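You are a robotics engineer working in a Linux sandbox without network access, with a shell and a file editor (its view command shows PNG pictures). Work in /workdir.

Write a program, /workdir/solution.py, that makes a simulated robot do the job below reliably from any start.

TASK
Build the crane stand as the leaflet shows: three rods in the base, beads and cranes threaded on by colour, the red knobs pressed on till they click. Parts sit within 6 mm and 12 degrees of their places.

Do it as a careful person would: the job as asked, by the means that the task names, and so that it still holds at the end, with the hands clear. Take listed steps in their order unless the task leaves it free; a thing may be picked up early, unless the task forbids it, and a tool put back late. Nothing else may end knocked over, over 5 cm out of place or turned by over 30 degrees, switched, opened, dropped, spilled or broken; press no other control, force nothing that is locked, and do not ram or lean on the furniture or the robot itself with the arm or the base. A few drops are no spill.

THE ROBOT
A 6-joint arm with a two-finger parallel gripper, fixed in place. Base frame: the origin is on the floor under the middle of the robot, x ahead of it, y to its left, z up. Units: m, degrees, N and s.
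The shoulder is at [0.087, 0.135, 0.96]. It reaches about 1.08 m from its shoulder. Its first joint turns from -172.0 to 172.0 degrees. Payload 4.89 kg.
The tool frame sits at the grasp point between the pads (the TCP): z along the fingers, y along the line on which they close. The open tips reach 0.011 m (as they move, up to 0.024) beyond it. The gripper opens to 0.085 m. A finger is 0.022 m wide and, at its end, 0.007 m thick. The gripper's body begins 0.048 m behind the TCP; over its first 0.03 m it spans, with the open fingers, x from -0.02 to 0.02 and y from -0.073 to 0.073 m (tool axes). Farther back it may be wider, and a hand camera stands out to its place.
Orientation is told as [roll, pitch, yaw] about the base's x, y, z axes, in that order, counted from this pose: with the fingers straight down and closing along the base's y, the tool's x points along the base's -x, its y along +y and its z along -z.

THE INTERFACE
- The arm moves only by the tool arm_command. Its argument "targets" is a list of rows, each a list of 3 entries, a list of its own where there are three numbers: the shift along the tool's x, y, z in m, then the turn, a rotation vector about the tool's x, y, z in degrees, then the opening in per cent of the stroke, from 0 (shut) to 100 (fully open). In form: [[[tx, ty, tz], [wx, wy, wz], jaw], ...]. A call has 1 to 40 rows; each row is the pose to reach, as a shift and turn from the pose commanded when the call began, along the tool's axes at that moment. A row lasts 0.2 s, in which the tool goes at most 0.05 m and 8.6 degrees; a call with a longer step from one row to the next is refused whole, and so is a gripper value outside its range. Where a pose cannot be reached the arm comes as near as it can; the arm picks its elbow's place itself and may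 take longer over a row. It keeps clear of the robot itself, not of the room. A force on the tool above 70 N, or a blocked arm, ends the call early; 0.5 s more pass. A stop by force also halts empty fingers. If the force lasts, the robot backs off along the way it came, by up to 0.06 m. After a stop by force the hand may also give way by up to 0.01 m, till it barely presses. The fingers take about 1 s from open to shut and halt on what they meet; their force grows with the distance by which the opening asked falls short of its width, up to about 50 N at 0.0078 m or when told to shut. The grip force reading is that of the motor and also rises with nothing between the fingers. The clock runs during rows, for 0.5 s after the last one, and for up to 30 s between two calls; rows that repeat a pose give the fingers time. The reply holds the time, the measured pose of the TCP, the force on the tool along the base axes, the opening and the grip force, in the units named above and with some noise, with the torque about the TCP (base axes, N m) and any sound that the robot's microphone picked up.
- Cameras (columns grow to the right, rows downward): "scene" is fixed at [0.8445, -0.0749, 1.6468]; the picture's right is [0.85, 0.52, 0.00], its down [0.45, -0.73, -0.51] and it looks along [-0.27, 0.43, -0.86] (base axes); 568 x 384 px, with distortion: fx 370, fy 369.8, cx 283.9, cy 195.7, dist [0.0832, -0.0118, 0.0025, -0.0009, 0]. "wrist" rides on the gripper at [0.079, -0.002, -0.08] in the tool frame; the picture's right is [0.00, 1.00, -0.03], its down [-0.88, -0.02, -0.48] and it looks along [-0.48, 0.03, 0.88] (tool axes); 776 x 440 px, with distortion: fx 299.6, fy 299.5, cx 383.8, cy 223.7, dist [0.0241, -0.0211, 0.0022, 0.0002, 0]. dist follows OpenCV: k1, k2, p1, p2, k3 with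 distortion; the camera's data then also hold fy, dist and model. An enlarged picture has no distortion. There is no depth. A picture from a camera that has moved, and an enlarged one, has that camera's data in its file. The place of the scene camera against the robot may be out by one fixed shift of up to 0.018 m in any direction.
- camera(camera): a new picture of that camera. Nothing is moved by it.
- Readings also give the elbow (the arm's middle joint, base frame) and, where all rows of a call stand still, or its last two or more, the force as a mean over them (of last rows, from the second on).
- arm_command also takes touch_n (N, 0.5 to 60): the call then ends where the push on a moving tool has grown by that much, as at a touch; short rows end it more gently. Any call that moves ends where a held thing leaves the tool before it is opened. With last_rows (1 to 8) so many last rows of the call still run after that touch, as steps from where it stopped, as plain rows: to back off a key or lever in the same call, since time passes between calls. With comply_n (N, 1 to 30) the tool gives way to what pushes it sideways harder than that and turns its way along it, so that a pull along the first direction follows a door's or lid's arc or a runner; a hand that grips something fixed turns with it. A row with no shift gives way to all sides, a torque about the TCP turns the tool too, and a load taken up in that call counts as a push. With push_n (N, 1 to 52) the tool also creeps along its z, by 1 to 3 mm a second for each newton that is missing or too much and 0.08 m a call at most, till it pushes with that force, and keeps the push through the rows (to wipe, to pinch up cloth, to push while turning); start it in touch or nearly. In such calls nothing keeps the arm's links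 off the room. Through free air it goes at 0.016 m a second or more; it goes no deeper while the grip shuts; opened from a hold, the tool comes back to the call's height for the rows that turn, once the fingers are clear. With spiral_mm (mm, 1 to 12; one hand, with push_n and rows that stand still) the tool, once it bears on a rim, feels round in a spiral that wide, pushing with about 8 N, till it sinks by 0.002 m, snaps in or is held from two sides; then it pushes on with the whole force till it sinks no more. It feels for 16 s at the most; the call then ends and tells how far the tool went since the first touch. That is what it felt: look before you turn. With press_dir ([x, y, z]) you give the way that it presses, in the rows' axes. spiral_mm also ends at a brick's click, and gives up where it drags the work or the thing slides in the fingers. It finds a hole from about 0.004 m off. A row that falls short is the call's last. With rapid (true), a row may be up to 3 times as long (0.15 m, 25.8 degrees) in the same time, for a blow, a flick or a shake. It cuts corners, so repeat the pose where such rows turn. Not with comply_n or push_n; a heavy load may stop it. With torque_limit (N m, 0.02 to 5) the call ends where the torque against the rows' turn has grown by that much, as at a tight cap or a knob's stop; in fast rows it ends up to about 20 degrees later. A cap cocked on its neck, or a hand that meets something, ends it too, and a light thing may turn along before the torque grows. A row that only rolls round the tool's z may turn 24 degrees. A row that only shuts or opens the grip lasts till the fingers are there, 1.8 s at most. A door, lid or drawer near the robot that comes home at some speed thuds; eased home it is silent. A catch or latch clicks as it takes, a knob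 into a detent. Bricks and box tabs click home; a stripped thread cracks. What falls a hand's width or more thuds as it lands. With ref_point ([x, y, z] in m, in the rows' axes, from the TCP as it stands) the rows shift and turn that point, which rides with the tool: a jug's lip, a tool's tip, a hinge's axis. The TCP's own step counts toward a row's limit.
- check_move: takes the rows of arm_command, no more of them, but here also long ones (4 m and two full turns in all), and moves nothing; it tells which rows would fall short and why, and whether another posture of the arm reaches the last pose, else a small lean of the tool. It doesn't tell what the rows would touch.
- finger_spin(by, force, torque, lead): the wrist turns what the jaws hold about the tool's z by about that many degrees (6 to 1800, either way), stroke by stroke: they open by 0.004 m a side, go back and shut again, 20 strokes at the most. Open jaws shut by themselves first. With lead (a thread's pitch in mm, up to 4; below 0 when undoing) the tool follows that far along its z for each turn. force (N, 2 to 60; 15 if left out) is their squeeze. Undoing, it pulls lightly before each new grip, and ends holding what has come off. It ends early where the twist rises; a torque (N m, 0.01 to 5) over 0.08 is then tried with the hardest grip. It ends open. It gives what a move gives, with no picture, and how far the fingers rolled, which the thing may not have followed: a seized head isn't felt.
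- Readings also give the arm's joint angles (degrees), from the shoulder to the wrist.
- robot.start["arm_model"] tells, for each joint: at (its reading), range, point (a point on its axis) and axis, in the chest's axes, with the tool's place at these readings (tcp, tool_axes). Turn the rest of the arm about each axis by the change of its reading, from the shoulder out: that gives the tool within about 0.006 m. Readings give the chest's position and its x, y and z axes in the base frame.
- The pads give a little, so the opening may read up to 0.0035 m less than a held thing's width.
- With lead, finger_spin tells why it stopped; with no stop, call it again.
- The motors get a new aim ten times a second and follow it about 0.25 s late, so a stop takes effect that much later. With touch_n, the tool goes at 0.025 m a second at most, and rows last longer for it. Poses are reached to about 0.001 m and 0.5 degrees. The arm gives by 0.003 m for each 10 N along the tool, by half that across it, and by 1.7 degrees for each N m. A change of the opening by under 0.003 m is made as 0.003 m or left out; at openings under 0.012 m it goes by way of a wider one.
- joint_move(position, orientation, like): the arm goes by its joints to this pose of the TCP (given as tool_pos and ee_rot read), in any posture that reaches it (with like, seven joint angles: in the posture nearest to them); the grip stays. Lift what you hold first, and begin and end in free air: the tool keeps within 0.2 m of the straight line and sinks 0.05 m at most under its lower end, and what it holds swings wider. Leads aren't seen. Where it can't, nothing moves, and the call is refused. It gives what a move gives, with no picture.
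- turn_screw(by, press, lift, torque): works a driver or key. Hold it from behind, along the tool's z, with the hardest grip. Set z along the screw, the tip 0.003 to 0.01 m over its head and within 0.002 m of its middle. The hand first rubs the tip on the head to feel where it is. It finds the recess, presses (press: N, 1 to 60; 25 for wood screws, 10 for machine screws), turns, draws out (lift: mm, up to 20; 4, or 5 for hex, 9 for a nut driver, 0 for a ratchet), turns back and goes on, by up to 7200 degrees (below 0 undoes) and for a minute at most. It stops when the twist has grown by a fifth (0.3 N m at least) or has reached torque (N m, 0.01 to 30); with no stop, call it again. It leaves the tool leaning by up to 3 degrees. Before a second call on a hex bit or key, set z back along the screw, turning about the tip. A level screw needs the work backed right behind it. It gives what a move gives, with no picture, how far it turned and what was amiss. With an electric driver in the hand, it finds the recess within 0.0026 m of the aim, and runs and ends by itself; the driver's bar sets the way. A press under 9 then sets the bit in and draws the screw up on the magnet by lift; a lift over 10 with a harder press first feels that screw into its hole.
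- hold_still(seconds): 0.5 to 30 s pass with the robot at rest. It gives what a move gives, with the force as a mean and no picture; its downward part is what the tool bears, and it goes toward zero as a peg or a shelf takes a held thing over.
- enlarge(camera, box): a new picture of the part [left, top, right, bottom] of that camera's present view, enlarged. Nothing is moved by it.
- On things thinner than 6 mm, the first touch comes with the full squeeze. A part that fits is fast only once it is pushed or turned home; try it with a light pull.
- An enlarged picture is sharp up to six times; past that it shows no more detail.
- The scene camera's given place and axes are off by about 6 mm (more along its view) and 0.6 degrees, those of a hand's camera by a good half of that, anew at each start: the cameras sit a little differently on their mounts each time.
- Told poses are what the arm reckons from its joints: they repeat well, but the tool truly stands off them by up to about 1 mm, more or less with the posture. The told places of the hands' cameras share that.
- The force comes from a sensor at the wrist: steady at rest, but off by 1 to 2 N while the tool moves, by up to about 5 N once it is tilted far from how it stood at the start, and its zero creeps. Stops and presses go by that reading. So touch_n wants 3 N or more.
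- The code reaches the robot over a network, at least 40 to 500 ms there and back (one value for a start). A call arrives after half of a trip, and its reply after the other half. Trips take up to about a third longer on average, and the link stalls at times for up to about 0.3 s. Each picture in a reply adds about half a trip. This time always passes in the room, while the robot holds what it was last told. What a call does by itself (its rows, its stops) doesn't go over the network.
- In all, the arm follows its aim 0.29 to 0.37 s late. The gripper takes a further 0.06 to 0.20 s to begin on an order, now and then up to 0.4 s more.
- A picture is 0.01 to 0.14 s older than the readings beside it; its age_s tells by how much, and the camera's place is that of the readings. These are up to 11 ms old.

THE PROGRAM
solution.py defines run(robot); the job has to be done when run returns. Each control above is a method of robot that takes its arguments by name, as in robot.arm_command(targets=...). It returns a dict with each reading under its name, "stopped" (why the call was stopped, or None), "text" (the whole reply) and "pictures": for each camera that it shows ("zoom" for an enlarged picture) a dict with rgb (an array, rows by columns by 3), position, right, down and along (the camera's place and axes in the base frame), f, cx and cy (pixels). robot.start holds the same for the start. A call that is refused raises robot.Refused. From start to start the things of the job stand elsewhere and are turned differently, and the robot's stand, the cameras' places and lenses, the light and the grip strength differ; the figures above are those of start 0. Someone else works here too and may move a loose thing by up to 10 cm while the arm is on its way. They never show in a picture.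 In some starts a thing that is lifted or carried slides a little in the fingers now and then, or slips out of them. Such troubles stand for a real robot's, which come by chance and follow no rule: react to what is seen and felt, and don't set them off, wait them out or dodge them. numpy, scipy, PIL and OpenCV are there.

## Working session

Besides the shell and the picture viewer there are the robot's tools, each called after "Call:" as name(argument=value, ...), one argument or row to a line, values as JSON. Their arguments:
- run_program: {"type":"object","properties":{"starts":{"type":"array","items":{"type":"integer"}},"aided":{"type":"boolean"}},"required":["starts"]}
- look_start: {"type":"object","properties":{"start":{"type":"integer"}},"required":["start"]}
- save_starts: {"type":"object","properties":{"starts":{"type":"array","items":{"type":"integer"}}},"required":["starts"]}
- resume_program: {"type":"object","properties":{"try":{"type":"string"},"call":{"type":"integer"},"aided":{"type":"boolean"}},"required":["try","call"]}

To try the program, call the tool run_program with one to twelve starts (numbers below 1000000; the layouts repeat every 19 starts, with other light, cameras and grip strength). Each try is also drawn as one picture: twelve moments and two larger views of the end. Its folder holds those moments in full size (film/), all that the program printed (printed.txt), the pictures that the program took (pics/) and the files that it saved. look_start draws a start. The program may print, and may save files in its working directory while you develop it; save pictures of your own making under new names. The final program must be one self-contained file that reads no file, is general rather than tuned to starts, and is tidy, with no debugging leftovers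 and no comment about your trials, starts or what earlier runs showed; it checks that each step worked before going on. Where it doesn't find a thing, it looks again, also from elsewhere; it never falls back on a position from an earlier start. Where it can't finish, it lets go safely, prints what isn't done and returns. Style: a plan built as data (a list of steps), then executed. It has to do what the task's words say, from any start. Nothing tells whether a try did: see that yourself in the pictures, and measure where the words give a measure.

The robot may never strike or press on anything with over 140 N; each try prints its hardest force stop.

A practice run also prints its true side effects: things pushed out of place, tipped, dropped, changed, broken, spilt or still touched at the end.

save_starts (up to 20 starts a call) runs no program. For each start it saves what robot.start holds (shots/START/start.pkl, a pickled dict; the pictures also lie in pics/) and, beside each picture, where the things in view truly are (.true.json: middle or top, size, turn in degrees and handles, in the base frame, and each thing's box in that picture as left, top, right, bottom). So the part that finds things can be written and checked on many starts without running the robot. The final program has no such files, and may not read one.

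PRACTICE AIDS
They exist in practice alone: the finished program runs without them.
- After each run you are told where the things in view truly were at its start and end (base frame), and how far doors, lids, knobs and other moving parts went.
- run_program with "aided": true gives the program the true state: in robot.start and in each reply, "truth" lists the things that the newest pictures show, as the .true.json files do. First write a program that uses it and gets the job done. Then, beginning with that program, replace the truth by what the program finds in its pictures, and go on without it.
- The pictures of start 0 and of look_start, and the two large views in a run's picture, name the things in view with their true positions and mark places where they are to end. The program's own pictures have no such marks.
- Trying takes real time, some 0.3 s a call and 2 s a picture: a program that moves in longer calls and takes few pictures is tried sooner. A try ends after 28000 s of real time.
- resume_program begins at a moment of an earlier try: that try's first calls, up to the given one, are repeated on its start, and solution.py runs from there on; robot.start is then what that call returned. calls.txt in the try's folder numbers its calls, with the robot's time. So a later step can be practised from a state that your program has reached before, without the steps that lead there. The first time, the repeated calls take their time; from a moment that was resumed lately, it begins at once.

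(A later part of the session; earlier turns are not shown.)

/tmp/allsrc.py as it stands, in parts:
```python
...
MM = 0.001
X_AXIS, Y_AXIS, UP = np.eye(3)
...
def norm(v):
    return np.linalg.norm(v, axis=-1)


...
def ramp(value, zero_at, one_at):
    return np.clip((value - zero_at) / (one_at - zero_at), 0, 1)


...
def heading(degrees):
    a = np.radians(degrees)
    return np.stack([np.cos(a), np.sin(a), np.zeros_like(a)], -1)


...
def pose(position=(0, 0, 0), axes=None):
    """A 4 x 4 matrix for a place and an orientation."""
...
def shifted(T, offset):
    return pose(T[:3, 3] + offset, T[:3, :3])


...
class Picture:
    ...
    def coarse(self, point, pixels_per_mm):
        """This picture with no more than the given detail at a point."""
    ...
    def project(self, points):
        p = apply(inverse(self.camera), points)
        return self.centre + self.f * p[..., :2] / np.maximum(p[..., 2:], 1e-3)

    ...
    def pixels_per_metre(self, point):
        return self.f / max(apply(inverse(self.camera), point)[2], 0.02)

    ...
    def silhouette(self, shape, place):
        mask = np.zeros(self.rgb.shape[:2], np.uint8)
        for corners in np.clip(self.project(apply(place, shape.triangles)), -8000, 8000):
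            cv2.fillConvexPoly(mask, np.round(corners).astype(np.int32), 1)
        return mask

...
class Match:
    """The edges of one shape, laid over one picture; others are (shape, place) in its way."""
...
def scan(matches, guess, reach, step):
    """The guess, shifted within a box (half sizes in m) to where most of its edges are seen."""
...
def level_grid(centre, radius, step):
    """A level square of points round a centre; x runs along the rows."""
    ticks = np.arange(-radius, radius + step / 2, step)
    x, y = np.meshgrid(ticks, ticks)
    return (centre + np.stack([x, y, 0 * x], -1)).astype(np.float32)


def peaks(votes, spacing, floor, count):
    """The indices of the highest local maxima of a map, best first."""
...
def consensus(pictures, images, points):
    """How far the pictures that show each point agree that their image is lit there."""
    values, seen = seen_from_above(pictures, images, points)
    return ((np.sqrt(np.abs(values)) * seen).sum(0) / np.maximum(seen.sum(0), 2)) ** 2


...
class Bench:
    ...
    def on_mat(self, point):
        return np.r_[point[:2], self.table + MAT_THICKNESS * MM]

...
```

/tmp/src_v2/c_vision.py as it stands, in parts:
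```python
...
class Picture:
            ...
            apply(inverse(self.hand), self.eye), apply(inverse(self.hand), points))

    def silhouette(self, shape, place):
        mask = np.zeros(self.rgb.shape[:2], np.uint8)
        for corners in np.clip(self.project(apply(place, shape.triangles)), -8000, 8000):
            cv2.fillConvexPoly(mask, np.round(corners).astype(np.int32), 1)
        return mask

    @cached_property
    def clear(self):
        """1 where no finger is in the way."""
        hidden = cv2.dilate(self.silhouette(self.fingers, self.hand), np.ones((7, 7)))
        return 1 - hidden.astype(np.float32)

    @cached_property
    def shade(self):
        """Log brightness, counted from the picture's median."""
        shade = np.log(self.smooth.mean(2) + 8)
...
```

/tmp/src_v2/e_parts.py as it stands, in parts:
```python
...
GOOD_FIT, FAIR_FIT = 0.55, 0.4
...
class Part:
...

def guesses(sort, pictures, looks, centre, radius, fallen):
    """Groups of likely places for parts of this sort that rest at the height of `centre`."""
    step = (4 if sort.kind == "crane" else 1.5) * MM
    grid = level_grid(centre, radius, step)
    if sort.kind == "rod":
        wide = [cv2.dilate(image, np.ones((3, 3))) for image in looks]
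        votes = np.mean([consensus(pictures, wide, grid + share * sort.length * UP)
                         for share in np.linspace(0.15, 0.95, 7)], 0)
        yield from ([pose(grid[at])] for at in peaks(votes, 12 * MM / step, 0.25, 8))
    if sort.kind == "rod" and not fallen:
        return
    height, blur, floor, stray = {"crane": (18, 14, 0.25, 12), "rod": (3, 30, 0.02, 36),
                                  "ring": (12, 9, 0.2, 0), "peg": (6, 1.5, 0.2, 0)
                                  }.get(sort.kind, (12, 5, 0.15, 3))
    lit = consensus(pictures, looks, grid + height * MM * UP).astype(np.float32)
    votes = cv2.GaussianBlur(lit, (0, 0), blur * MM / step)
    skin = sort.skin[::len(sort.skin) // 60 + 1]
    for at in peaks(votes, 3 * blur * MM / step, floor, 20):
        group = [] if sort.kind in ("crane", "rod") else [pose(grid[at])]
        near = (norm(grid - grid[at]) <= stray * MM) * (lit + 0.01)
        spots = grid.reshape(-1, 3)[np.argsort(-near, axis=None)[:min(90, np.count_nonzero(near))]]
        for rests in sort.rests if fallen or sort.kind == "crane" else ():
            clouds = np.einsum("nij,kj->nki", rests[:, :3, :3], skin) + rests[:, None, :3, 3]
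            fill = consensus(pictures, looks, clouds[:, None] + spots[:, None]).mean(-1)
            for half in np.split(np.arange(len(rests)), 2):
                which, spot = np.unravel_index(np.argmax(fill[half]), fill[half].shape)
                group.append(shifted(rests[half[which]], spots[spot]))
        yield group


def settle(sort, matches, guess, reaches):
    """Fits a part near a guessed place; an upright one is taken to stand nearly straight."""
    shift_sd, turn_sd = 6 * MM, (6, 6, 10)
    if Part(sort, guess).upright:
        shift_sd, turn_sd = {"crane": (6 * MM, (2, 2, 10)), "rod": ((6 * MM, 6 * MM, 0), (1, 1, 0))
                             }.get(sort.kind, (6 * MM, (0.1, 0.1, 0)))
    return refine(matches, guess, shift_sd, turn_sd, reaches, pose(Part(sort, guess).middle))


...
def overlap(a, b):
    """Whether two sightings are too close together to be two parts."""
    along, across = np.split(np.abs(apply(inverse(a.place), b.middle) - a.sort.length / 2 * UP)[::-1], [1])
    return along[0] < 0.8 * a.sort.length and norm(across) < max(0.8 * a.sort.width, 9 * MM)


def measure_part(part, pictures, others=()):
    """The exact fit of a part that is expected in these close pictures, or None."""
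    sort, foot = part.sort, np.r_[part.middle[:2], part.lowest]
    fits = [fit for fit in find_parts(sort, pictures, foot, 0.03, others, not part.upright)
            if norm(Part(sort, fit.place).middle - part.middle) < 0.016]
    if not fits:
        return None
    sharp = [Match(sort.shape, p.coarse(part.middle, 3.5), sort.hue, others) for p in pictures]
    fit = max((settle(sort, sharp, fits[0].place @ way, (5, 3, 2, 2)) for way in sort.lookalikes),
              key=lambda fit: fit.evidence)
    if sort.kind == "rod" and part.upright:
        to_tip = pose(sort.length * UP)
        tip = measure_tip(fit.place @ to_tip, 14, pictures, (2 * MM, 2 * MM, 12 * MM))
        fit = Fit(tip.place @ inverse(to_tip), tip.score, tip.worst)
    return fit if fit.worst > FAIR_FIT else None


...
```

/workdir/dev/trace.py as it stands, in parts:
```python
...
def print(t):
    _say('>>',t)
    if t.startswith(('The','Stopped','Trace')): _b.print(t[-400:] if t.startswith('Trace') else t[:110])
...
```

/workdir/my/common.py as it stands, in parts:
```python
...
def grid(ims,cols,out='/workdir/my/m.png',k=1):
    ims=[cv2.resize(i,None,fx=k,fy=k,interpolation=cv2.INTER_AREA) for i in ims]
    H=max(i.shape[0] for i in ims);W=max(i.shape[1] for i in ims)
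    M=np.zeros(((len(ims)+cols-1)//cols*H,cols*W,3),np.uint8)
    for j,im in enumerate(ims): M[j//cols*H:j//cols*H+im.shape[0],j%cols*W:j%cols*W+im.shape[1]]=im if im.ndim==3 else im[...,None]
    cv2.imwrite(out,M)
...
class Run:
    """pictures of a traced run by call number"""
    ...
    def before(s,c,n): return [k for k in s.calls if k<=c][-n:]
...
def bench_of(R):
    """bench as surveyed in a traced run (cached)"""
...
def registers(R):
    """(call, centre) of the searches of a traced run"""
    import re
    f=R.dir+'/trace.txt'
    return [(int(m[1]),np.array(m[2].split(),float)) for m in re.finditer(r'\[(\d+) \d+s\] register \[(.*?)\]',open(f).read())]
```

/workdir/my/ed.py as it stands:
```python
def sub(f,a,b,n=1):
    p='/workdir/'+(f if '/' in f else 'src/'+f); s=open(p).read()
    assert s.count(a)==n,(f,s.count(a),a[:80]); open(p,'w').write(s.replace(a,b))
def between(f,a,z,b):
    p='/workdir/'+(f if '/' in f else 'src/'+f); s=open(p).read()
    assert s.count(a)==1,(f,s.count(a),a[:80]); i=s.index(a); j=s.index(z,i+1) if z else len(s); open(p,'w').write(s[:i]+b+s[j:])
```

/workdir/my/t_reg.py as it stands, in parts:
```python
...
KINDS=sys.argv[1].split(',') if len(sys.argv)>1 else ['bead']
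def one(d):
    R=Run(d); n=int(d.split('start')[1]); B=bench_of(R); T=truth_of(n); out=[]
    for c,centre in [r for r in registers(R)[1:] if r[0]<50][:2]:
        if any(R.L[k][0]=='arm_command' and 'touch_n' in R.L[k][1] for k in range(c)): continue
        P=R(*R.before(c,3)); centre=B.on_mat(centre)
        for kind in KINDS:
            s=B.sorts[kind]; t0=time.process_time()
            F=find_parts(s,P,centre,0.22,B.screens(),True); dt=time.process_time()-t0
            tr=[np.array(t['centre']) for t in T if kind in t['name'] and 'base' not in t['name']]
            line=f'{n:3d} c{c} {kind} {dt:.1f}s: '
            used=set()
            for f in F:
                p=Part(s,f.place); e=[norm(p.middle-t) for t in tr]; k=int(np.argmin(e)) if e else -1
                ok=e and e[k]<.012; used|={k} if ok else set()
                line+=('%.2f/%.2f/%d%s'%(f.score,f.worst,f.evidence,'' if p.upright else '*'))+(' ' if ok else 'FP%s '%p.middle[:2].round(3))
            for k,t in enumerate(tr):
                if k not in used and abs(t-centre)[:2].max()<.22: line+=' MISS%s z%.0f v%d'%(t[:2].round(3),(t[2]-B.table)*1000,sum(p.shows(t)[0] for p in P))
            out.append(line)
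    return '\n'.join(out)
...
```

View /workdir/my/m.png

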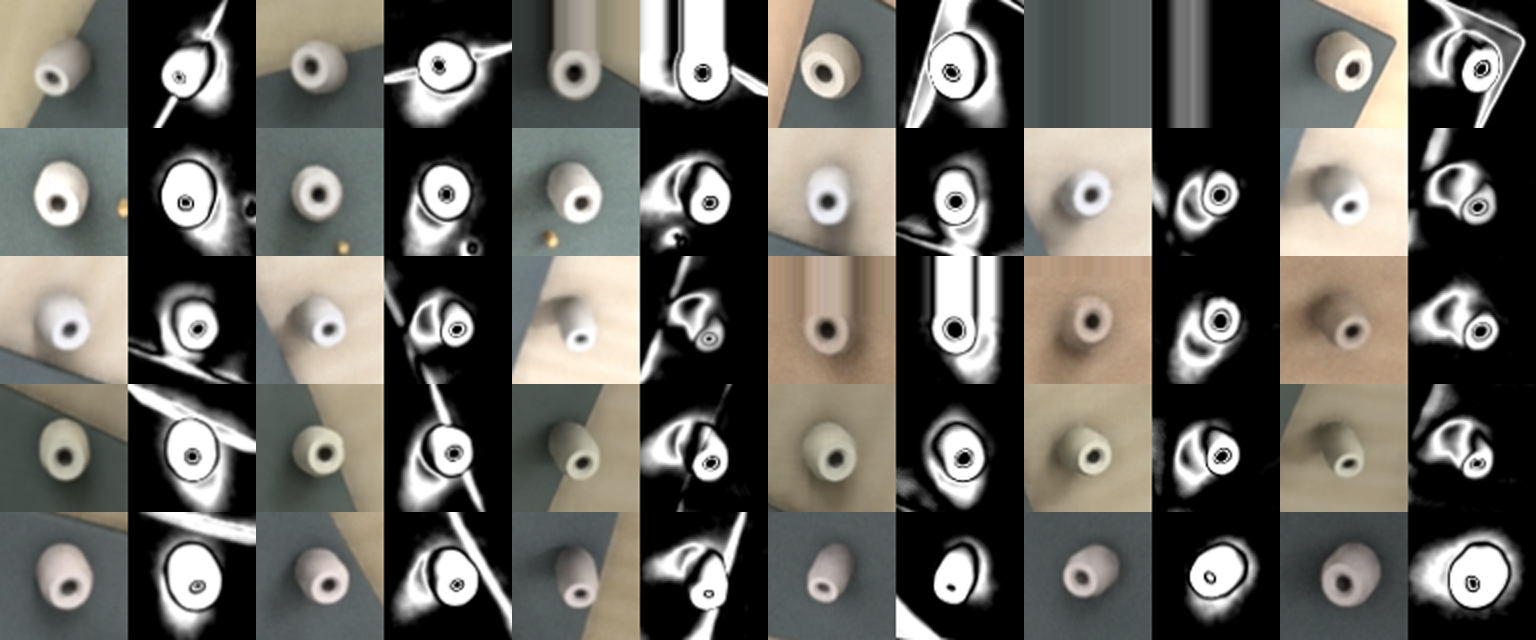

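```bash
cd /workdir/my && grep -h "base score" ../runs/014_*/trace.txt | head -20; python - <<'E'
from ed import *
between('e_parts.py','def find_parts','def overlap','''def home_in(sort, matches, guess, reach):
    """Fits a part whose place is guessed only to within a box."""
    if sort.kind == "rod" and Part(sort, guess).upright:
        reach = np.multiply(reach, (1, 1, 0))
    return settle(sort, matches, scan(matches, guess, reach, 1.5 * MM), (5, 3, 2, 2))


def find_parts(sort, pictures, centre, radius, others=(), fallen=False):
    """Fits of the parts of this sort within a radius, the clearest first."""
    pictures = [picture.coarse(centre, 1.3) for picture in pictures]
    matches = [Match(sort.shape, picture, sort.hue, others) for picture in pictures]
    looks = [sort.looks(picture, centre) for picture in pictures]
    for (image, picture), other in itertools.product(zip(looks, pictures), others):
        image[picture.silhouette(*other) > 0] = 0
    fits = [max((home_in(sort, matches, guess, np.array([6, 6, 10]) * MM) for guess in group),
                key=lambda fit: fit.score)
            for group in guesses(sort, pictures, looks, centre, radius, fallen)]
    distinct = []
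    for fit in sorted(fits, key=lambda fit: -fit.score):
        if fit.score > GOOD_FIT and not any(overlap(Part(sort, fit.place), Part(sort, other.place))
                                            for other in distinct):
            distinct.append(fit)
    return distinct


''')
E
time python t_reg.py bead
```

```text
[17 3s] base score 0.99/0.98 at [571.15 378.56 759.59] lean 0.0 yaw 128.5 1.0357504774627428
[17 3s] base score 0.97/0.96 at [635.52 501.31 760.08] lean 0.0 yaw 104.3 0.9854812409049604
[17 3s] base score 0.97/0.94 at [615.53 525.14 760.33] lean 0.0 yaw 28.4 0.9779605380470455
[17 3s] base score 0.86/0.75 at [628.93 362.65 761.04] lean 0.0 yaw 39.8 1.0009648793137482
[86 25s] base score 0.93/0.87 at [630.   364.44 762.09] lean 0.0 yaw 39.8 0.9978278414652668
[17 3s] base score 0.94/0.77 at [554.25 464.61 758.92] lean 0.0 yaw 159.4 1.0451360364023048
[17 3s] base score 0.95/0.83 at [691.5  449.9  767.04] lean 0.0 yaw 92.0 0.9891198098846637
[17 3s] base score 0.97/0.92 at [240.94 645.38 776.73] lean 0.0 yaw 54.2 1.02581330294573
[17 3s] base score 0.97/0.92 at [522.18 346.83 760.21] lean 0.0 yaw 44.8 1.016312185096399
[17 3s] base score 0.95/0.91 at [597.77 500.19 758.9 ] lean 0.0 yaw 139.3 1.009982928095097
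[17 3s] base score 0.97/0.92 at [597.61 528.9  759.47] lean 0.0 yaw 48.7 0.9800799242158504
[17 3s] base score 0.89/0.78 at [540.16 425.71 752.07] lean 0.0 yaw 105.6 1.0376799803443681
[50 33s] base score 0.89/0.71 at [538.44 424.19 760.39] lean 0.0 yaw 105.6 1.025447495406767
[17 3s] base score 0.97/0.89 at [583.98 465.22 769.05] lean 0.0 yaw 140.8 0.9872237440818847
  1 c25 bead 2.8s: 0.89/0.82/232 0.87/0.85/212 0.87/0.83/220 0.87/0.85/224 0.86/0.83/215 0.84/0.80/208 
 10 c25 bead 2.8s: 0.87/0.85/219 0.86/0.83/217 0.86/0.84/216 0.85/0.81/216 0.79/0.71/176 0.76/0.74/167 
 11 c25 bead 2.7s: 0.94/0.91/253 0.89/0.86/233 0.87/0.82/221 0.86/0.85/145 0.86/0.79/215 0.86/0.82/214 0.65/0.55/53*FP[1.013 0.479] 
 11 c31 bead 2.8s: 0.90/0.84/235 0.88/0.84/223 0.88/0.86/147 0.85/0.80/214 0.85/0.83/141  MISS[0.698 0.249] z20 v1
 15 c25 bead 2.8s: 0.90/0.89/236 0.90/0.89/237 0.89/0.88/230 0.89/0.88/230 0.86/0.83/216 0.86/0.77/220 0.56/0.53/26*FP[0.908 0.432] 
 17 c25 bead 2.7s: 0.83/0.79/204 0.83/0.82/208 0.83/0.74/201 0.80/0.77/195 0.79/0.76/182  MISS[0.613 0.142] z25 v2
 17 c31 bead 2.8s: 0.88/0.80/222 0.84/0.78/200 0.83/0.82/203 0.83/0.81/203 0.78/0.77/179  MISS[0.613 0.142] z25 v3
 18 c25 bead 2.8s: 0.84/0.82/210 0.83/0.81/205 0.82/0.78/198 0.78/0.66/185 0.73/0.72/160 0.69/0.63/136 
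 23 c25 bead 2.8s: 0.93/0.87/248 0.91/0.87/240 0.90/0.88/237 0.88/0.85/231 0.87/0.83/228 0.87/0.79/220 
 26 c25 bead 2.8s: 0.89/0.85/227 0.87/0.83/226 0.85/0.82/211 0.85/0.81/210 0.84/0.79/207 0.76/0.73/157 
 26 c31 bead 2.9s: 0.86/0.85/146 0.85/0.84/214 0.85/0.84/211 0.85/0.85/213  MISS[ 0.746 -0.037] z22 v1
  3 c25 bead 2.9s: 0.87/0.87/221 0.87/0.84/221 0.87/0.84/219 0.84/0.77/212 0.83/0.78/201 0.78/0.75/181 
  3 c31 bead 3.0s: 0.90/0.87/236 0.89/0.85/234 0.87/0.83/219 0.79/0.77/122  MISS[0.732 0.285] z23 v1 MISS[0.722 0.222] z23 v1
 35 c25 bead 3.0s: 0.88/0.82/222 0.87/0.83/219 0.86/0.84/222 0.84/0.72/205 0.76/0.62/175 0.74/0.67/158 
 35 c31 bead 2.8s: 
  5 c25 bead 2.9s: 0.88/0.85/228 0.86/0.79/216 0.86/0.82/215 0.85/0.81/210 0.84/0.83/208 0.84/0.80/213 
  5 c31 bead 2.7s: 0.57/0.50/49*FP[0.47  0.552] 
  8 c25 bead 2.7s: 0.92/0.87/248 0.92/0.89/244 0.89/0.85/230 0.88/0.87/231 0.86/0.85/219 0.82/0.74/205 
real	0m31.713s
user	1m0.540s
sys	0m1.732s
```

```bash
cd /workdir/my && grep -h -A14 "left the tool" ../runs/014_start1/trace.txt ../runs/014_start17/trace.txt | cut -c1-190 | head -90; python - <<'E'
from common import *
R=Run('/workdir/runs/014_start17'); print(registers(R)[:3])
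ims=[]
for p in R(*R.before(31,6)):
    im=p.rgb[:,:,::-1].copy(); u=p.project(np.array([.613,.142,.755])); cv2.circle(im,tuple(u.astype(int)),20,(255,0,255)); ims.append(im)
grid(ims,3,k=.66)
E
```

```text
[347 60s]     ! stopped in row 12: the held thing left the tool; the commanded pose is thud [ 0.6  0.5 -0.2] [841.8 184.7 910.5]
[354 63s] register [0.84 0.18 0.74] rod0 bea0 kno3 rin3 peg5 red0 ora0 yel0 gre0 blu0 pur0
put the knob (left): it slipped out of the fingers
[359 64s]   measure knob score 0.85/0.85 at [734.22 158.75 739.6 ] lean 0.0 yaw -0.0 moved [-0.47  0.06 -1.76]
[359 64s]   take cost 1 tilt 0 open 27.6 q [  2.  42.  89. 131.  90. -43.]
[363 64s]   taken gap 17.50 width 17.61 offcentre 0.00
[364 65s]     ! stopped in row 16: the held thing left the tool; the commanded pose is thud [ 0.9 -0.2  0.1] [630.8 256.7 939. ]
[371 69s] register [0.63 0.26 0.74] rod0 bea0 kno3 rin3 peg6 red0 ora0 yel0 gre0 blu0 pur0
[371 69s] register [0.57 0.38 0.76] rod0 bea0 kno3 rin3 peg6 red0 ora0 yel0 gre0 blu0 pur0
put the knob (left): it slipped out of the fingers
[376 72s]   measure knob score 0.87/0.85 at [735.03  53.18 739.99] lean 0.0 yaw -0.0 moved [ 1.05 -0.55 -2.16]
[376 72s]   take cost 0 tilt 0 open 27.6 q [ -7.  41.  92. 133.  90.  -7.]
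[380 72s]   taken gap 17.50 width 17.61 offcentre 0.00
[384 72s]   inplace blue crane True 0.65/0.56 [0.66 0.37 1.32] [ 0.13 -0.03 -0.06]
[384 72s]     shape score 0.61/0.46 at [497.47 469.36 886.69] lean 0.5 yaw -0.0 moved [-0.7   0.21  0.13]
[385 72s]   load kept knob 0.63 [-0.62  0.02 -0.01] [-0.02 -2.03  0.  ] | 0.59 [-1.32  0.02  0.83] [-0.02 -3.48  0.  ]
[387 72s]   lower True (0, 0) drop 0.0 vs seat [ 0.61  0.5  -1.83] F [0.9 0.6 1.1] q [ 35.  27.  91. 116.  90.   5.]
[391 73s]   inplace knob True 0.88/0.88 [-2.05  0.31 -0.  ] [0. 0. 0.]
[391 73s] STEP press the knob (left)
[399 73s]     !  snap [ 0.   0.1 17. ] [498.2 469.6 921. ]
[401 73s] STEP put the knob (middle)
--
[123 39s]     ! stopped in row 4: the held thing left the tool; the commanded pose is  None [0.8 0.  0.1] [734.8 342.  789.7]
[130 47s] register [0.73 0.34 0.74] rod0 bea5 kno3 rin3 peg6 red1 ora1 yel1 gre1 blu1 pur1
put the bead (middle): it slipped out of the fingers
[135 48s]   measure bead score 0.76/0.76 at [843.9  188.69 741.3 ] lean 0.0 yaw 0.0 moved [ 0.75  0.94 -1.67]
[135 48s]   take cost 0 tilt 0 open 25.7 q [  4.  55.  63. 118.  90.   4.]
[139 48s]   taken gap 15.00 width 15.68 offcentre -0.00
[143 48s]     shape score 0.74/0.60 at [553.51 465.31 888.18] lean 0.3 yaw -20.6 moved [-0.03  0.14  1.17]
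[144 49s]   load SLID bead 0.46 [ 0.4  -0.01  0.01] [ 0.01  1.15 -0.  ] | 0.69 [-0.08 -0.01  0.88] [ 0.03  0.16 -0.  ]
[146 49s]   lower True (0, 0) drop 47.1 vs seat [-0.29  0.3  47.1 ] F [ 0.2 -0.3  0.6] q [ 32.  35.  90. 125.  90.   2.]
[150 49s]   inplace bead True 0.71/0.71 [-0.97 -0.18  0.  ] [0. 0. 0.]
[150 49s] STEP put the bead (right)
[155 50s]   measure bead score 0.83/0.81 at [733.97 341.64 740.67] lean 0.0 yaw 0.0 moved [-0.04  1.2  -0.95]
[155 50s]   take cost 0 tilt 0 open 25.7 q [ 17.  49.  75. 124.  90.   2.]
[159 50s]   taken gap 15.00 width 15.68 offcentre -0.00
[163 50s]     shape score 0.87/0.87 at [663.4  424.71 887.66] lean 0.5 yaw -20.6 moved [-0.07  0.37  0.75]
[(19, array([0.55, 0.46, 0.74])), (25, array([0.76, 0.22, 0.74])), (31, array([0.63, 0.24, 0.74]))]
```

View /workdir/my/m.png

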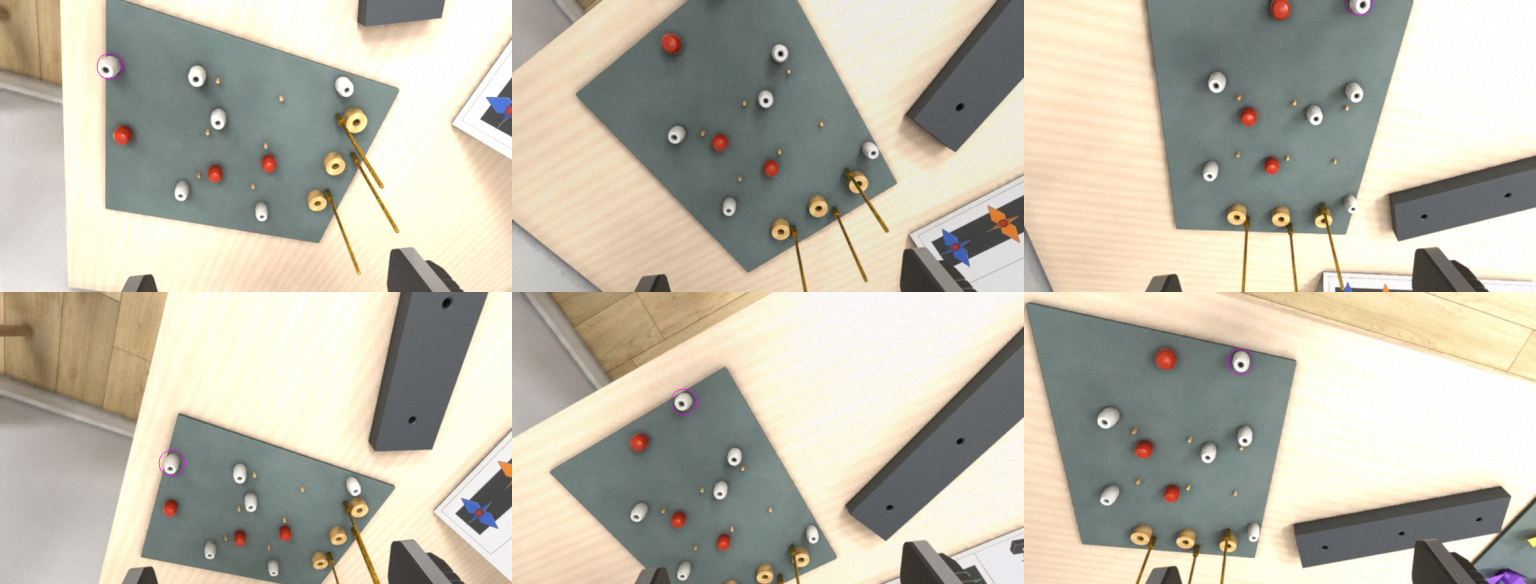

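```bash
cd /workdir/my && python - <<'E'
from common import *
ims=[]
for n,c in ((17,31),(26,25),(18,25)):
    R=Run(f'/workdir/runs/014_start{n}'); B=bench_of(R); centre=B.on_mat(dict(registers(R))[c]); s=B.sorts['bead']
    P=[p.coarse(centre,1.3) for p in R(*R.before(c,3))]; L=[s.looks(p,centre) for p in P]; g=level_grid(centre,.22,1.5*MM)
    lit=consensus(P,L,g+12*MM*UP).astype(np.float32); votes=cv2.GaussianBlur(lit,(0,0),5/1.5)
    v=np.dstack([(votes*255).astype(np.uint8)]*3)
    for at in peaks(votes,10,.15,20): cv2.circle(v,(int(at[1]),int(at[0])),2,(0,0,255))
    D=[]
    for p in P:
        k=int(9*MM*p.pixels_per_metre(centre))|1
        D.append(ramp(cv2.morphologyEx(p.shade,cv2.MORPH_BLACKHAT,cv2.getStructuringElement(cv2.MORPH_ELLIPSE,(k,k))),.1,.7))
    w=np.max([consensus(P,D,g+(s.length+r*MM)*UP) for r in (-10,-5,0,5,10)],0)
    ims+=[cv2.resize((L[1]*255).astype(np.uint8),(518,294)),v,cv2.resize((D[1]*255).astype(np.uint8),(518,294)),(w*255).astype(np.uint8)]
rows=[np.hstack([i if i.ndim==3 else np.dstack([i]*3) for i in ims[k:k+4]]) for k in (0,4,8)]
cv2.imwrite('m.png',np.vstack(rows))
E
```

```text
(no output)
```

View /workdir/my/m.png

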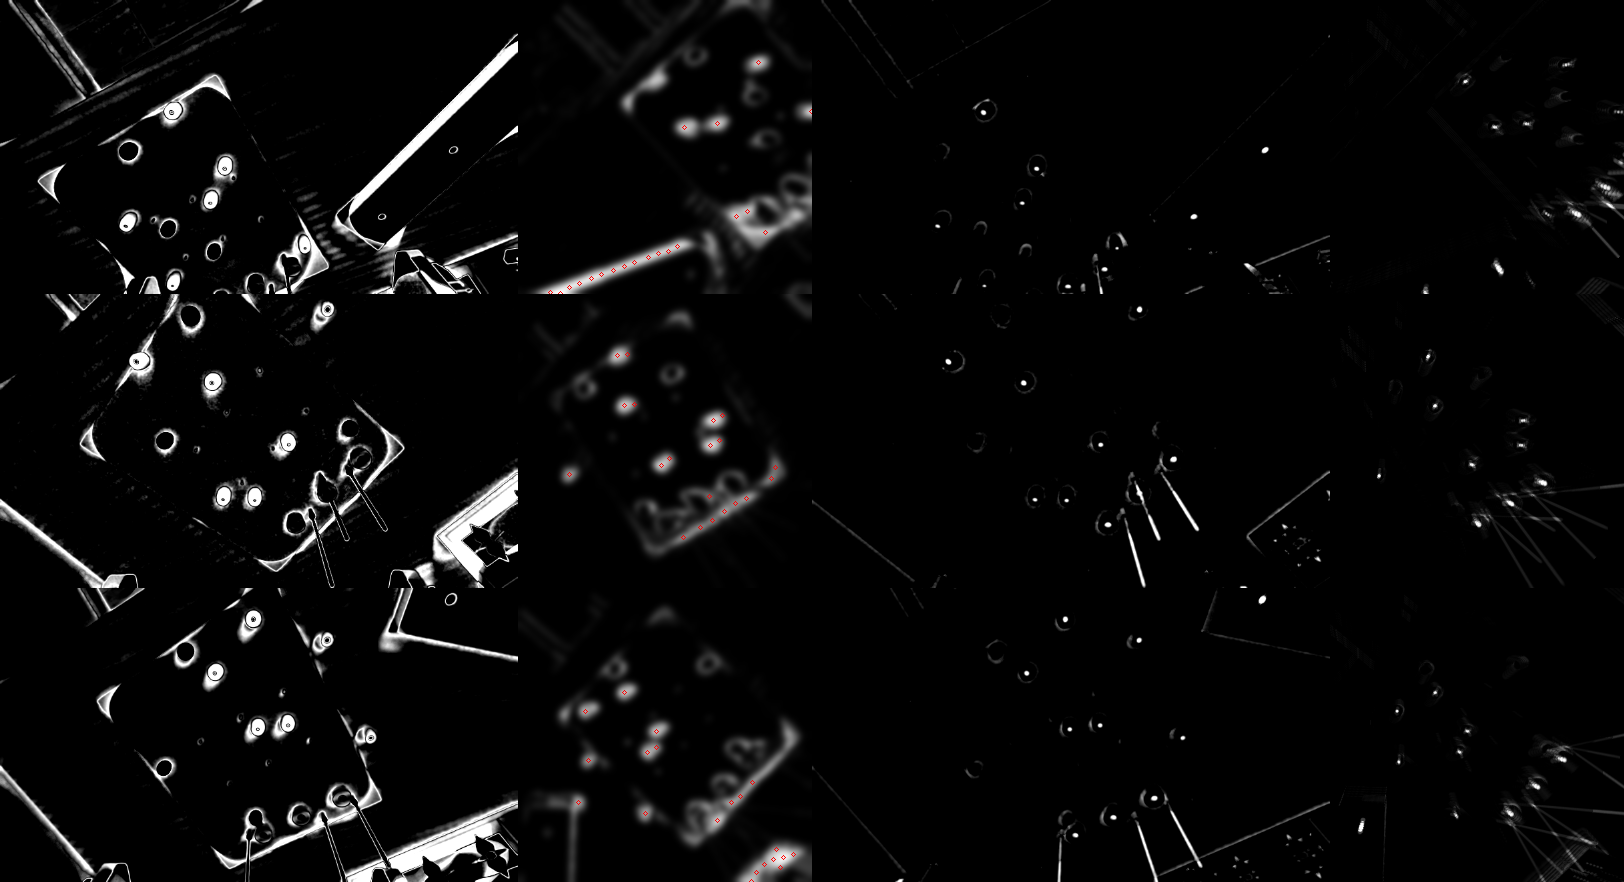

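```bash
cd /workdir/my && python - <<'E'
from ed import *
between('e_parts.py','def guesses','def settle','''def standing_guesses(sort, pictures, looks, centre, radius):
    """Likely places of standing rods, told by their shafts, and of beads, told by their bores."""
    step = 1.5 * MM
    grid = level_grid(centre, radius, step)
    if sort.kind == "rod":
        wide = [cv2.dilate(image, np.ones((3, 3))) for image in looks]
        votes = np.mean([consensus(pictures, wide, grid + share * sort.length * UP)
                         for share in np.linspace(0.15, 0.95, 7)], 0)
        return [[pose(grid[at])] for at in peaks(votes, 12 * MM / step, 0.25, 8)]
    if sort.kind == "bead":
        bores = [picture.dark_spots(centre, 9 * MM) for picture in pictures]
        rises = np.arange(-12, 10, 3.5) * MM
        votes = [consensus(pictures, bores, grid + (sort.length + rise) * UP) for rise in rises]
        return [[pose(grid[at] + rises[np.argmax(votes, 0)[at]] * UP)]
                for at in peaks(np.max(votes, 0), 14 * MM / step, 0.08, 20)]
    return []


def without_ridges(votes, reach):
    """A map in which spots stay, and lines that run on for this many cells fade."""
    steps = np.round(reach * heading(np.arange(0.0, 180, 15))[:, :2]).astype(int)
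    ridges = [np.minimum(np.roll(votes, s, (0, 1)), np.roll(votes, -s, (0, 1))) for s in steps]
    return votes - 0.8 * np.max(ridges, 0)


def resting_guesses(sort, pictures, looks, centre, radius, fallen):
    """Groups of likely places of parts, told by patches of their colour."""
    if sort.kind == "rod" and not fallen:
        return
    step = (4 if sort.kind == "crane" else 1.5) * MM
    grid = level_grid(centre, radius, step)
    height, blur, floor, stray = {"crane": (18, 14, 0.25, 12), "rod": (3, 30, 0.02, 36),
                                  "ring": (12, 9, 0.2, 0), "peg": (6, 1.5, 0.2, 0)
                                  }.get(sort.kind, (10, 5, 0.15, 3))
    lit = consensus(pictures, looks, grid + height * MM * UP).astype(np.float32)
    votes = cv2.GaussianBlur(lit, (0, 0), blur * MM / step)
    if sort.kind == "bead":
        votes = without_ridges(votes, 22 * MM / step)
    skin = sort.skin[::len(sort.skin) // 60 + 1]
    for at in peaks(votes, 3 * blur * MM / step, floor, 16):
        group = [] if sort.kind in ("crane", "rod") else [pose(grid[at])]
        near = (norm(grid - grid[at]) <= stray * MM) * (lit + 0.01)
        spots = grid.reshape(-1, 3)[np.argsort(-near, axis=None)[:min(90, np.count_nonzero(near))]]
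        for rests in sort.rests if fallen or sort.kind == "crane" else ():
            clouds = np.einsum("nij,kj->nki", rests[:, :3, :3], skin) + rests[:, None, :3, 3]
            fill = consensus(pictures, looks, clouds[:, None] + spots[:, None]).mean(-1)
            for half in np.split(np.arange(len(rests)), 2):
                which, spot = np.unravel_index(np.argmax(fill[half]), fill[half].shape)
                group.append(shifted(rests[half[which]], spots[spot]))
        yield group


''')
sub('e_parts.py','''    fits = [max((home_in(sort, matches, guess, np.array([6, 6, 10]) * MM) for guess in group),
                key=lambda fit: fit.score)
            for group in guesses(sort, pictures, looks, centre, radius, fallen)]
''','''    groups = [*standing_guesses(sort, pictures, looks, centre, radius),
              *resting_guesses(sort, pictures, looks, centre, radius, fallen)]
    fits = [max((home_in(sort, matches, guess, np.array([6, 6, 10]) * MM) for guess in group),
                key=lambda fit: fit.score) for group in groups]
''')
E
time python t_reg.py bead,knob,rod,crane 2>&1 | head -5;  sed -i 's/s=B.sorts\[kind\]; t0/s=B.sorts[kind]; t0/' t_reg.py; time python t_reg.py bead,knob,rod
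```

```text
multiprocessing.pool.RemoteTraceback: 
"""
Traceback (most recent call last):
real	0m1.436s
user	0m2.180s
sys	0m0.395s
multiprocessing.pool.RemoteTraceback: 
"""
Traceback (most recent call last):
  File "/workdir/my/t_reg.py", line 11, in one
    F=find_parts(s,P,centre,0.22,B.screens(),True); dt=time.process_time()-t0
  File "/tmp/allsrc.py", line 820, in find_parts
    groups = [*standing_guesses(sort, pictures, looks, centre, radius),
               ~~~~~~~~~~~~~~~~^^^^^^^^^^^^^^^^^^^^^^^^^^^^^^^^^^^^^^^
  File "/tmp/allsrc.py", line 755, in standing_guesses
    bores = [picture.dark_spots(centre, 9 * MM) for picture in pictures]
             ^^^^^^^^^^^^^^^^^^
AttributeError: 'Picture' object has no attribute 'dark_spots'
"""

The above exception was the direct cause of the following exception:

Traceback (most recent call last):
  File "/workdir/my/t_reg.py", line 26, in <module>
    for o in p.imap(one,sorted(glob.glob('/workdir/runs/'+(sys.argv[2] if len(sys.argv)>2 else '014')+'*'))): print(o,flush=True)
             ~~~~~~^^^^^^^^^^^^^^^^^^^^^^^^^^^^^^^^^^^^^^^^^^^^^^^^^^^^^^^^^^^^^^^^^^^^^^^^^^^^^^^^^^^^^^^^^
AttributeError: 'Picture' object has no attribute 'dark_spots'

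real	0m1.336s
user	0m2.192s
sys	0m0.159s
```

```bash
cd /workdir/my && python - <<'E'
from ed import *
sub('c_vision.py','''    @cached_property
    def hsv(self):''','''    def dark_spots(self, near, size):
        """How much each pixel belongs to a dark patch that is smaller than this size, 0 to 1."""
        width = int(size * self.pixels_per_metre(near)) | 1
        disc = cv2.getStructuringElement(cv2.MORPH_ELLIPSE, (width, width))
        return ramp(cv2.morphologyEx(self.shade, cv2.MORPH_BLACKHAT, disc), 0.05, 0.5)

    @cached_property
    def hsv(self):''')
sub('e_parts.py','''def find_parts(sort, pictures, centre, radius, others=(), fallen=False):
    """Fits of the parts of this sort within a radius, the clearest first."""''','''def find_parts(sort, pictures, centre, radius, others=(), fallen=False, expected=()):
    """Fits of the parts of this sort within a radius, the clearest first."""''')
sub('e_parts.py','''    groups = [*standing_guesses(sort, pictures, looks, centre, radius),
''','''    groups = [*([part.place] for part in expected),
              *standing_guesses(sort, pictures, looks, centre, radius),
''')
sub('e_parts.py','''    fits = [fit for fit in find_parts(sort, pictures, foot, 0.03, others, not part.upright)
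''','''    fits = [fit for fit in find_parts(sort, pictures, foot, 0.03, others, not part.upright, [part])
''')
sub('my/t_reg.py','''        for kind in KINDS:
            s=B.sorts[kind]; t0''','''        for s in B.sorts.values():
            kind=s.name
            if s.kind not in KINDS: continue
            t0''')
sub('my/t_reg.py','''            out.append(line)''','''            if not line.endswith('s: '): out.append(line)''')
sub('my/t_reg.py','ok=e and e[k]<.012','ok=e and e[k]<.016 or kind=="knob"')
E
time python t_reg.py bead,knob,rod,crane
```

```text
  1 c25 rod 2.0s: 0.82/0.80/254 0.82/0.77/265 0.79/0.74/249 
  1 c25 bead 3.2s: 0.89/0.82/232 0.87/0.85/212 0.87/0.83/220 0.87/0.85/223 0.86/0.83/215 0.84/0.80/208 0.61/0.59/97FP[0.89  0.141] 
  1 c25 knob 0.6s: 0.96/0.92/229 0.89/0.88/197 0.89/0.86/199 
 10 c25 rod 2.8s: 0.85/0.83/274 0.82/0.80/276 0.81/0.80/262 
 10 c25 bead 3.3s: 0.87/0.85/219 0.86/0.84/218 0.86/0.83/217 0.85/0.81/216 0.79/0.72/178 0.76/0.74/168 
 10 c25 knob 0.5s: 0.87/0.83/192 0.82/0.74/167 0.80/0.68/160 
 11 c25 rod 1.9s: 0.93/0.92/362 0.92/0.89/350 0.88/0.86/327 
 11 c25 bead 3.4s: 0.94/0.91/253 0.89/0.86/233 0.87/0.82/221 0.86/0.85/145 0.86/0.79/216 0.86/0.82/214 0.63/0.52/35*FP[1.018 0.481] 
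 11 c25 knob 0.3s: 0.92/0.88/208 0.92/0.82/209 
 11 c31 rod 2.5s: 0.92/0.89/325 0.90/0.89/339 0.87/0.84/314 
 11 c31 bead 3.1s: 0.90/0.84/235 0.88/0.84/223 0.88/0.86/147 0.85/0.80/214 0.85/0.83/145  MISS[0.698 0.249] z20 v1
 11 c31 knob 0.2s: 0.91/0.88/206 
 15 c25 rod 1.5s: 0.91/0.91/264 0.87/0.85/307 0.86/0.84/308 
 15 c25 bead 3.6s: 0.90/0.89/236 0.90/0.89/237 0.89/0.88/230 0.89/0.88/230 0.86/0.83/216 0.86/0.77/220 0.56/0.53/26*FP[0.908 0.432] 
 15 c25 knob 0.5s: 0.94/0.92/216 0.87/0.84/164 0.85/0.84/184 
 17 c25 rod 2.9s: 0.84/0.76/285 0.83/0.78/267 0.79/0.75/264 
 17 c25 bead 3.2s: 0.86/0.85/114 0.84/0.79/205 0.83/0.82/208 0.83/0.74/201 0.80/0.77/196 0.79/0.76/182 0.59/0.57/87FP[0.784 0.228] 
 17 c25 knob 0.5s: 0.94/0.91/216 0.94/0.90/217 0.90/0.87/187 
 17 c31 rod 2.7s: 0.66/0.58/133 0.59/0.53/66 
 17 c31 bead 3.1s: 0.87/0.78/220 0.87/0.85/220 0.84/0.78/200 0.83/0.81/203 0.83/0.82/202 0.78/0.77/179 0.59/0.58/85FP[0.783 0.228] 
 17 c31 knob 0.9s: 0.96/0.94/231 0.95/0.92/222 0.94/0.92/225 
 18 c25 rod 1.8s: 0.80/0.67/247 0.80/0.67/245 0.73/0.70/199 
 18 c25 bead 3.3s: 0.84/0.82/211 0.83/0.81/205 0.82/0.79/199 0.78/0.67/187 0.73/0.72/161 0.69/0.63/136 0.57/0.30/28*FP[1.07  0.381] 0.56/0.50/74FP[0.977 0.221] 
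 18 c25 knob 0.5s: 0.94/0.90/221 0.92/0.87/211 0.84/0.83/177 
 23 c25 rod 2.5s: 0.89/0.89/312 0.87/0.82/261 0.86/0.84/277 
 23 c25 bead 3.5s: 0.93/0.87/248 0.91/0.87/240 0.91/0.89/239 0.88/0.85/231 0.87/0.80/223 0.87/0.83/228 0.63/0.55/44FP[0.514 0.449] 
 23 c25 knob 0.3s: 0.97/0.96/232 0.94/0.91/216 
 26 c25 rod 1.9s: 0.82/0.75/274 0.78/0.75/258 0.77/0.71/237 
 26 c25 bead 3.4s: 0.89/0.85/227 0.88/0.83/227 0.85/0.81/212 0.85/0.82/212 0.84/0.79/207 0.76/0.73/157 
 26 c25 knob 0.5s: 0.94/0.92/216 0.91/0.87/205 0.90/0.87/200 
 26 c31 rod 1.4s: 0.84/0.73/284 0.81/0.72/270 0.78/0.67/244 
 26 c31 bead 3.4s: 0.86/0.85/146 0.86/0.84/215 0.85/0.85/214 0.85/0.84/211  MISS[ 0.746 -0.037] z22 v1
 26 c31 knob 0.4s: 0.95/0.93/148 0.92/0.92/57 0.86/0.78/188 
  3 c25 rod 2.3s: 0.85/0.82/305 0.85/0.83/293 0.80/0.77/236 
  3 c25 bead 3.3s: 0.87/0.87/221 0.87/0.85/221 0.87/0.85/220 0.84/0.77/212 0.83/0.78/201 0.78/0.75/181 
  3 c25 knob 0.5s: 0.94/0.90/218 0.88/0.85/196 0.83/0.77/174 
  3 c31 rod 1.9s: 0.87/0.83/286 0.86/0.84/283 0.83/0.77/247 
  3 c31 bead 3.4s: 0.90/0.87/237 0.89/0.85/235 0.87/0.83/219 0.80/0.78/123 0.61/0.50/103FP[0.757 0.181]  MISS[0.732 0.285] z23 v1 MISS[0.722 0.222] z23 v1
  3 c31 knob 0.5s: 0.93/0.89/207 0.86/0.81/177 0.82/0.80/168 
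 35 c25 rod 1.8s: 0.84/0.80/294 0.83/0.79/281 0.80/0.75/250 
 35 c25 bead 3.5s: 0.88/0.82/223 0.87/0.83/220 0.86/0.84/222 0.84/0.72/205 0.76/0.62/175 0.74/0.69/159 
 35 c25 knob 0.5s: 0.89/0.83/197 0.86/0.83/184 0.85/0.82/181 
 35 c31 bead 3.4s: 0.65/0.59/119FP[0.473 0.636] 0.64/0.61/112FP[0.533 0.71 ] 0.58/0.55/86FP[0.413 0.561] 0.57/0.55/51FP[0.255 0.702] 
 35 c31 red crane 0.3s: 0.74/0.67/184 
 35 c31 orange crane 0.3s: 0.80/0.77/231 
 35 c31 yellow crane 0.3s: 0.78/0.76/223 
 35 c31 green crane 0.5s: 0.74/0.71/130 
 35 c31 blue crane 0.3s: 0.72/0.67/175* 
 35 c31 purple crane 0.3s: 0.74/0.73/191 
  5 c25 rod 3.0s: 0.75/0.70/214 0.71/0.69/201 0.71/0.65/203 0.59/0.25/110 
  5 c25 bead 3.5s: 0.88/0.85/228 0.86/0.79/216 0.86/0.82/215 0.85/0.80/209 0.84/0.83/208 0.84/0.80/213 
  5 c25 knob 0.5s: 0.92/0.87/209 0.86/0.79/186 0.86/0.83/114 
  5 c31 bead 3.5s: 0.67/0.60/124FP[0.417 0.695] 0.64/0.60/114FP[0.346 0.624] 0.63/0.60/106FP[0.334 0.777] 0.62/0.61/104FP[0.264 0.708] 0.60/0.55/97FP[0.275 0.554] 
  5 c31 red crane 0.9s: 0.77/0.75/203 
  5 c31 orange crane 1.0s: 0.78/0.77/230 
  5 c31 yellow crane 0.9s: 0.78/0.72/211 
  5 c31 green crane 0.7s: 0.84/0.79/253 
  5 c31 blue crane 0.7s: 0.79/0.74/224 
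  5 c31 purple crane 1.0s: 0.73/0.70/182 
  8 c25 rod 1.8s: 0.88/0.86/318 0.88/0.85/323 0.85/0.80/306 
  8 c25 bead 3.3s: 0.92/0.87/248 0.92/0.89/245 0.89/0.85/230 0.88/0.87/231 0.86/0.85/219 0.82/0.74/205 0.60/0.58/94FP[0.862 0.26 ] 
  8 c25 knob 0.5s: 0.95/0.92/223 0.92/0.89/207 0.83/0.80/150 
real	1m8.098s
user	2m7.201s
sys	0m3.796s
```

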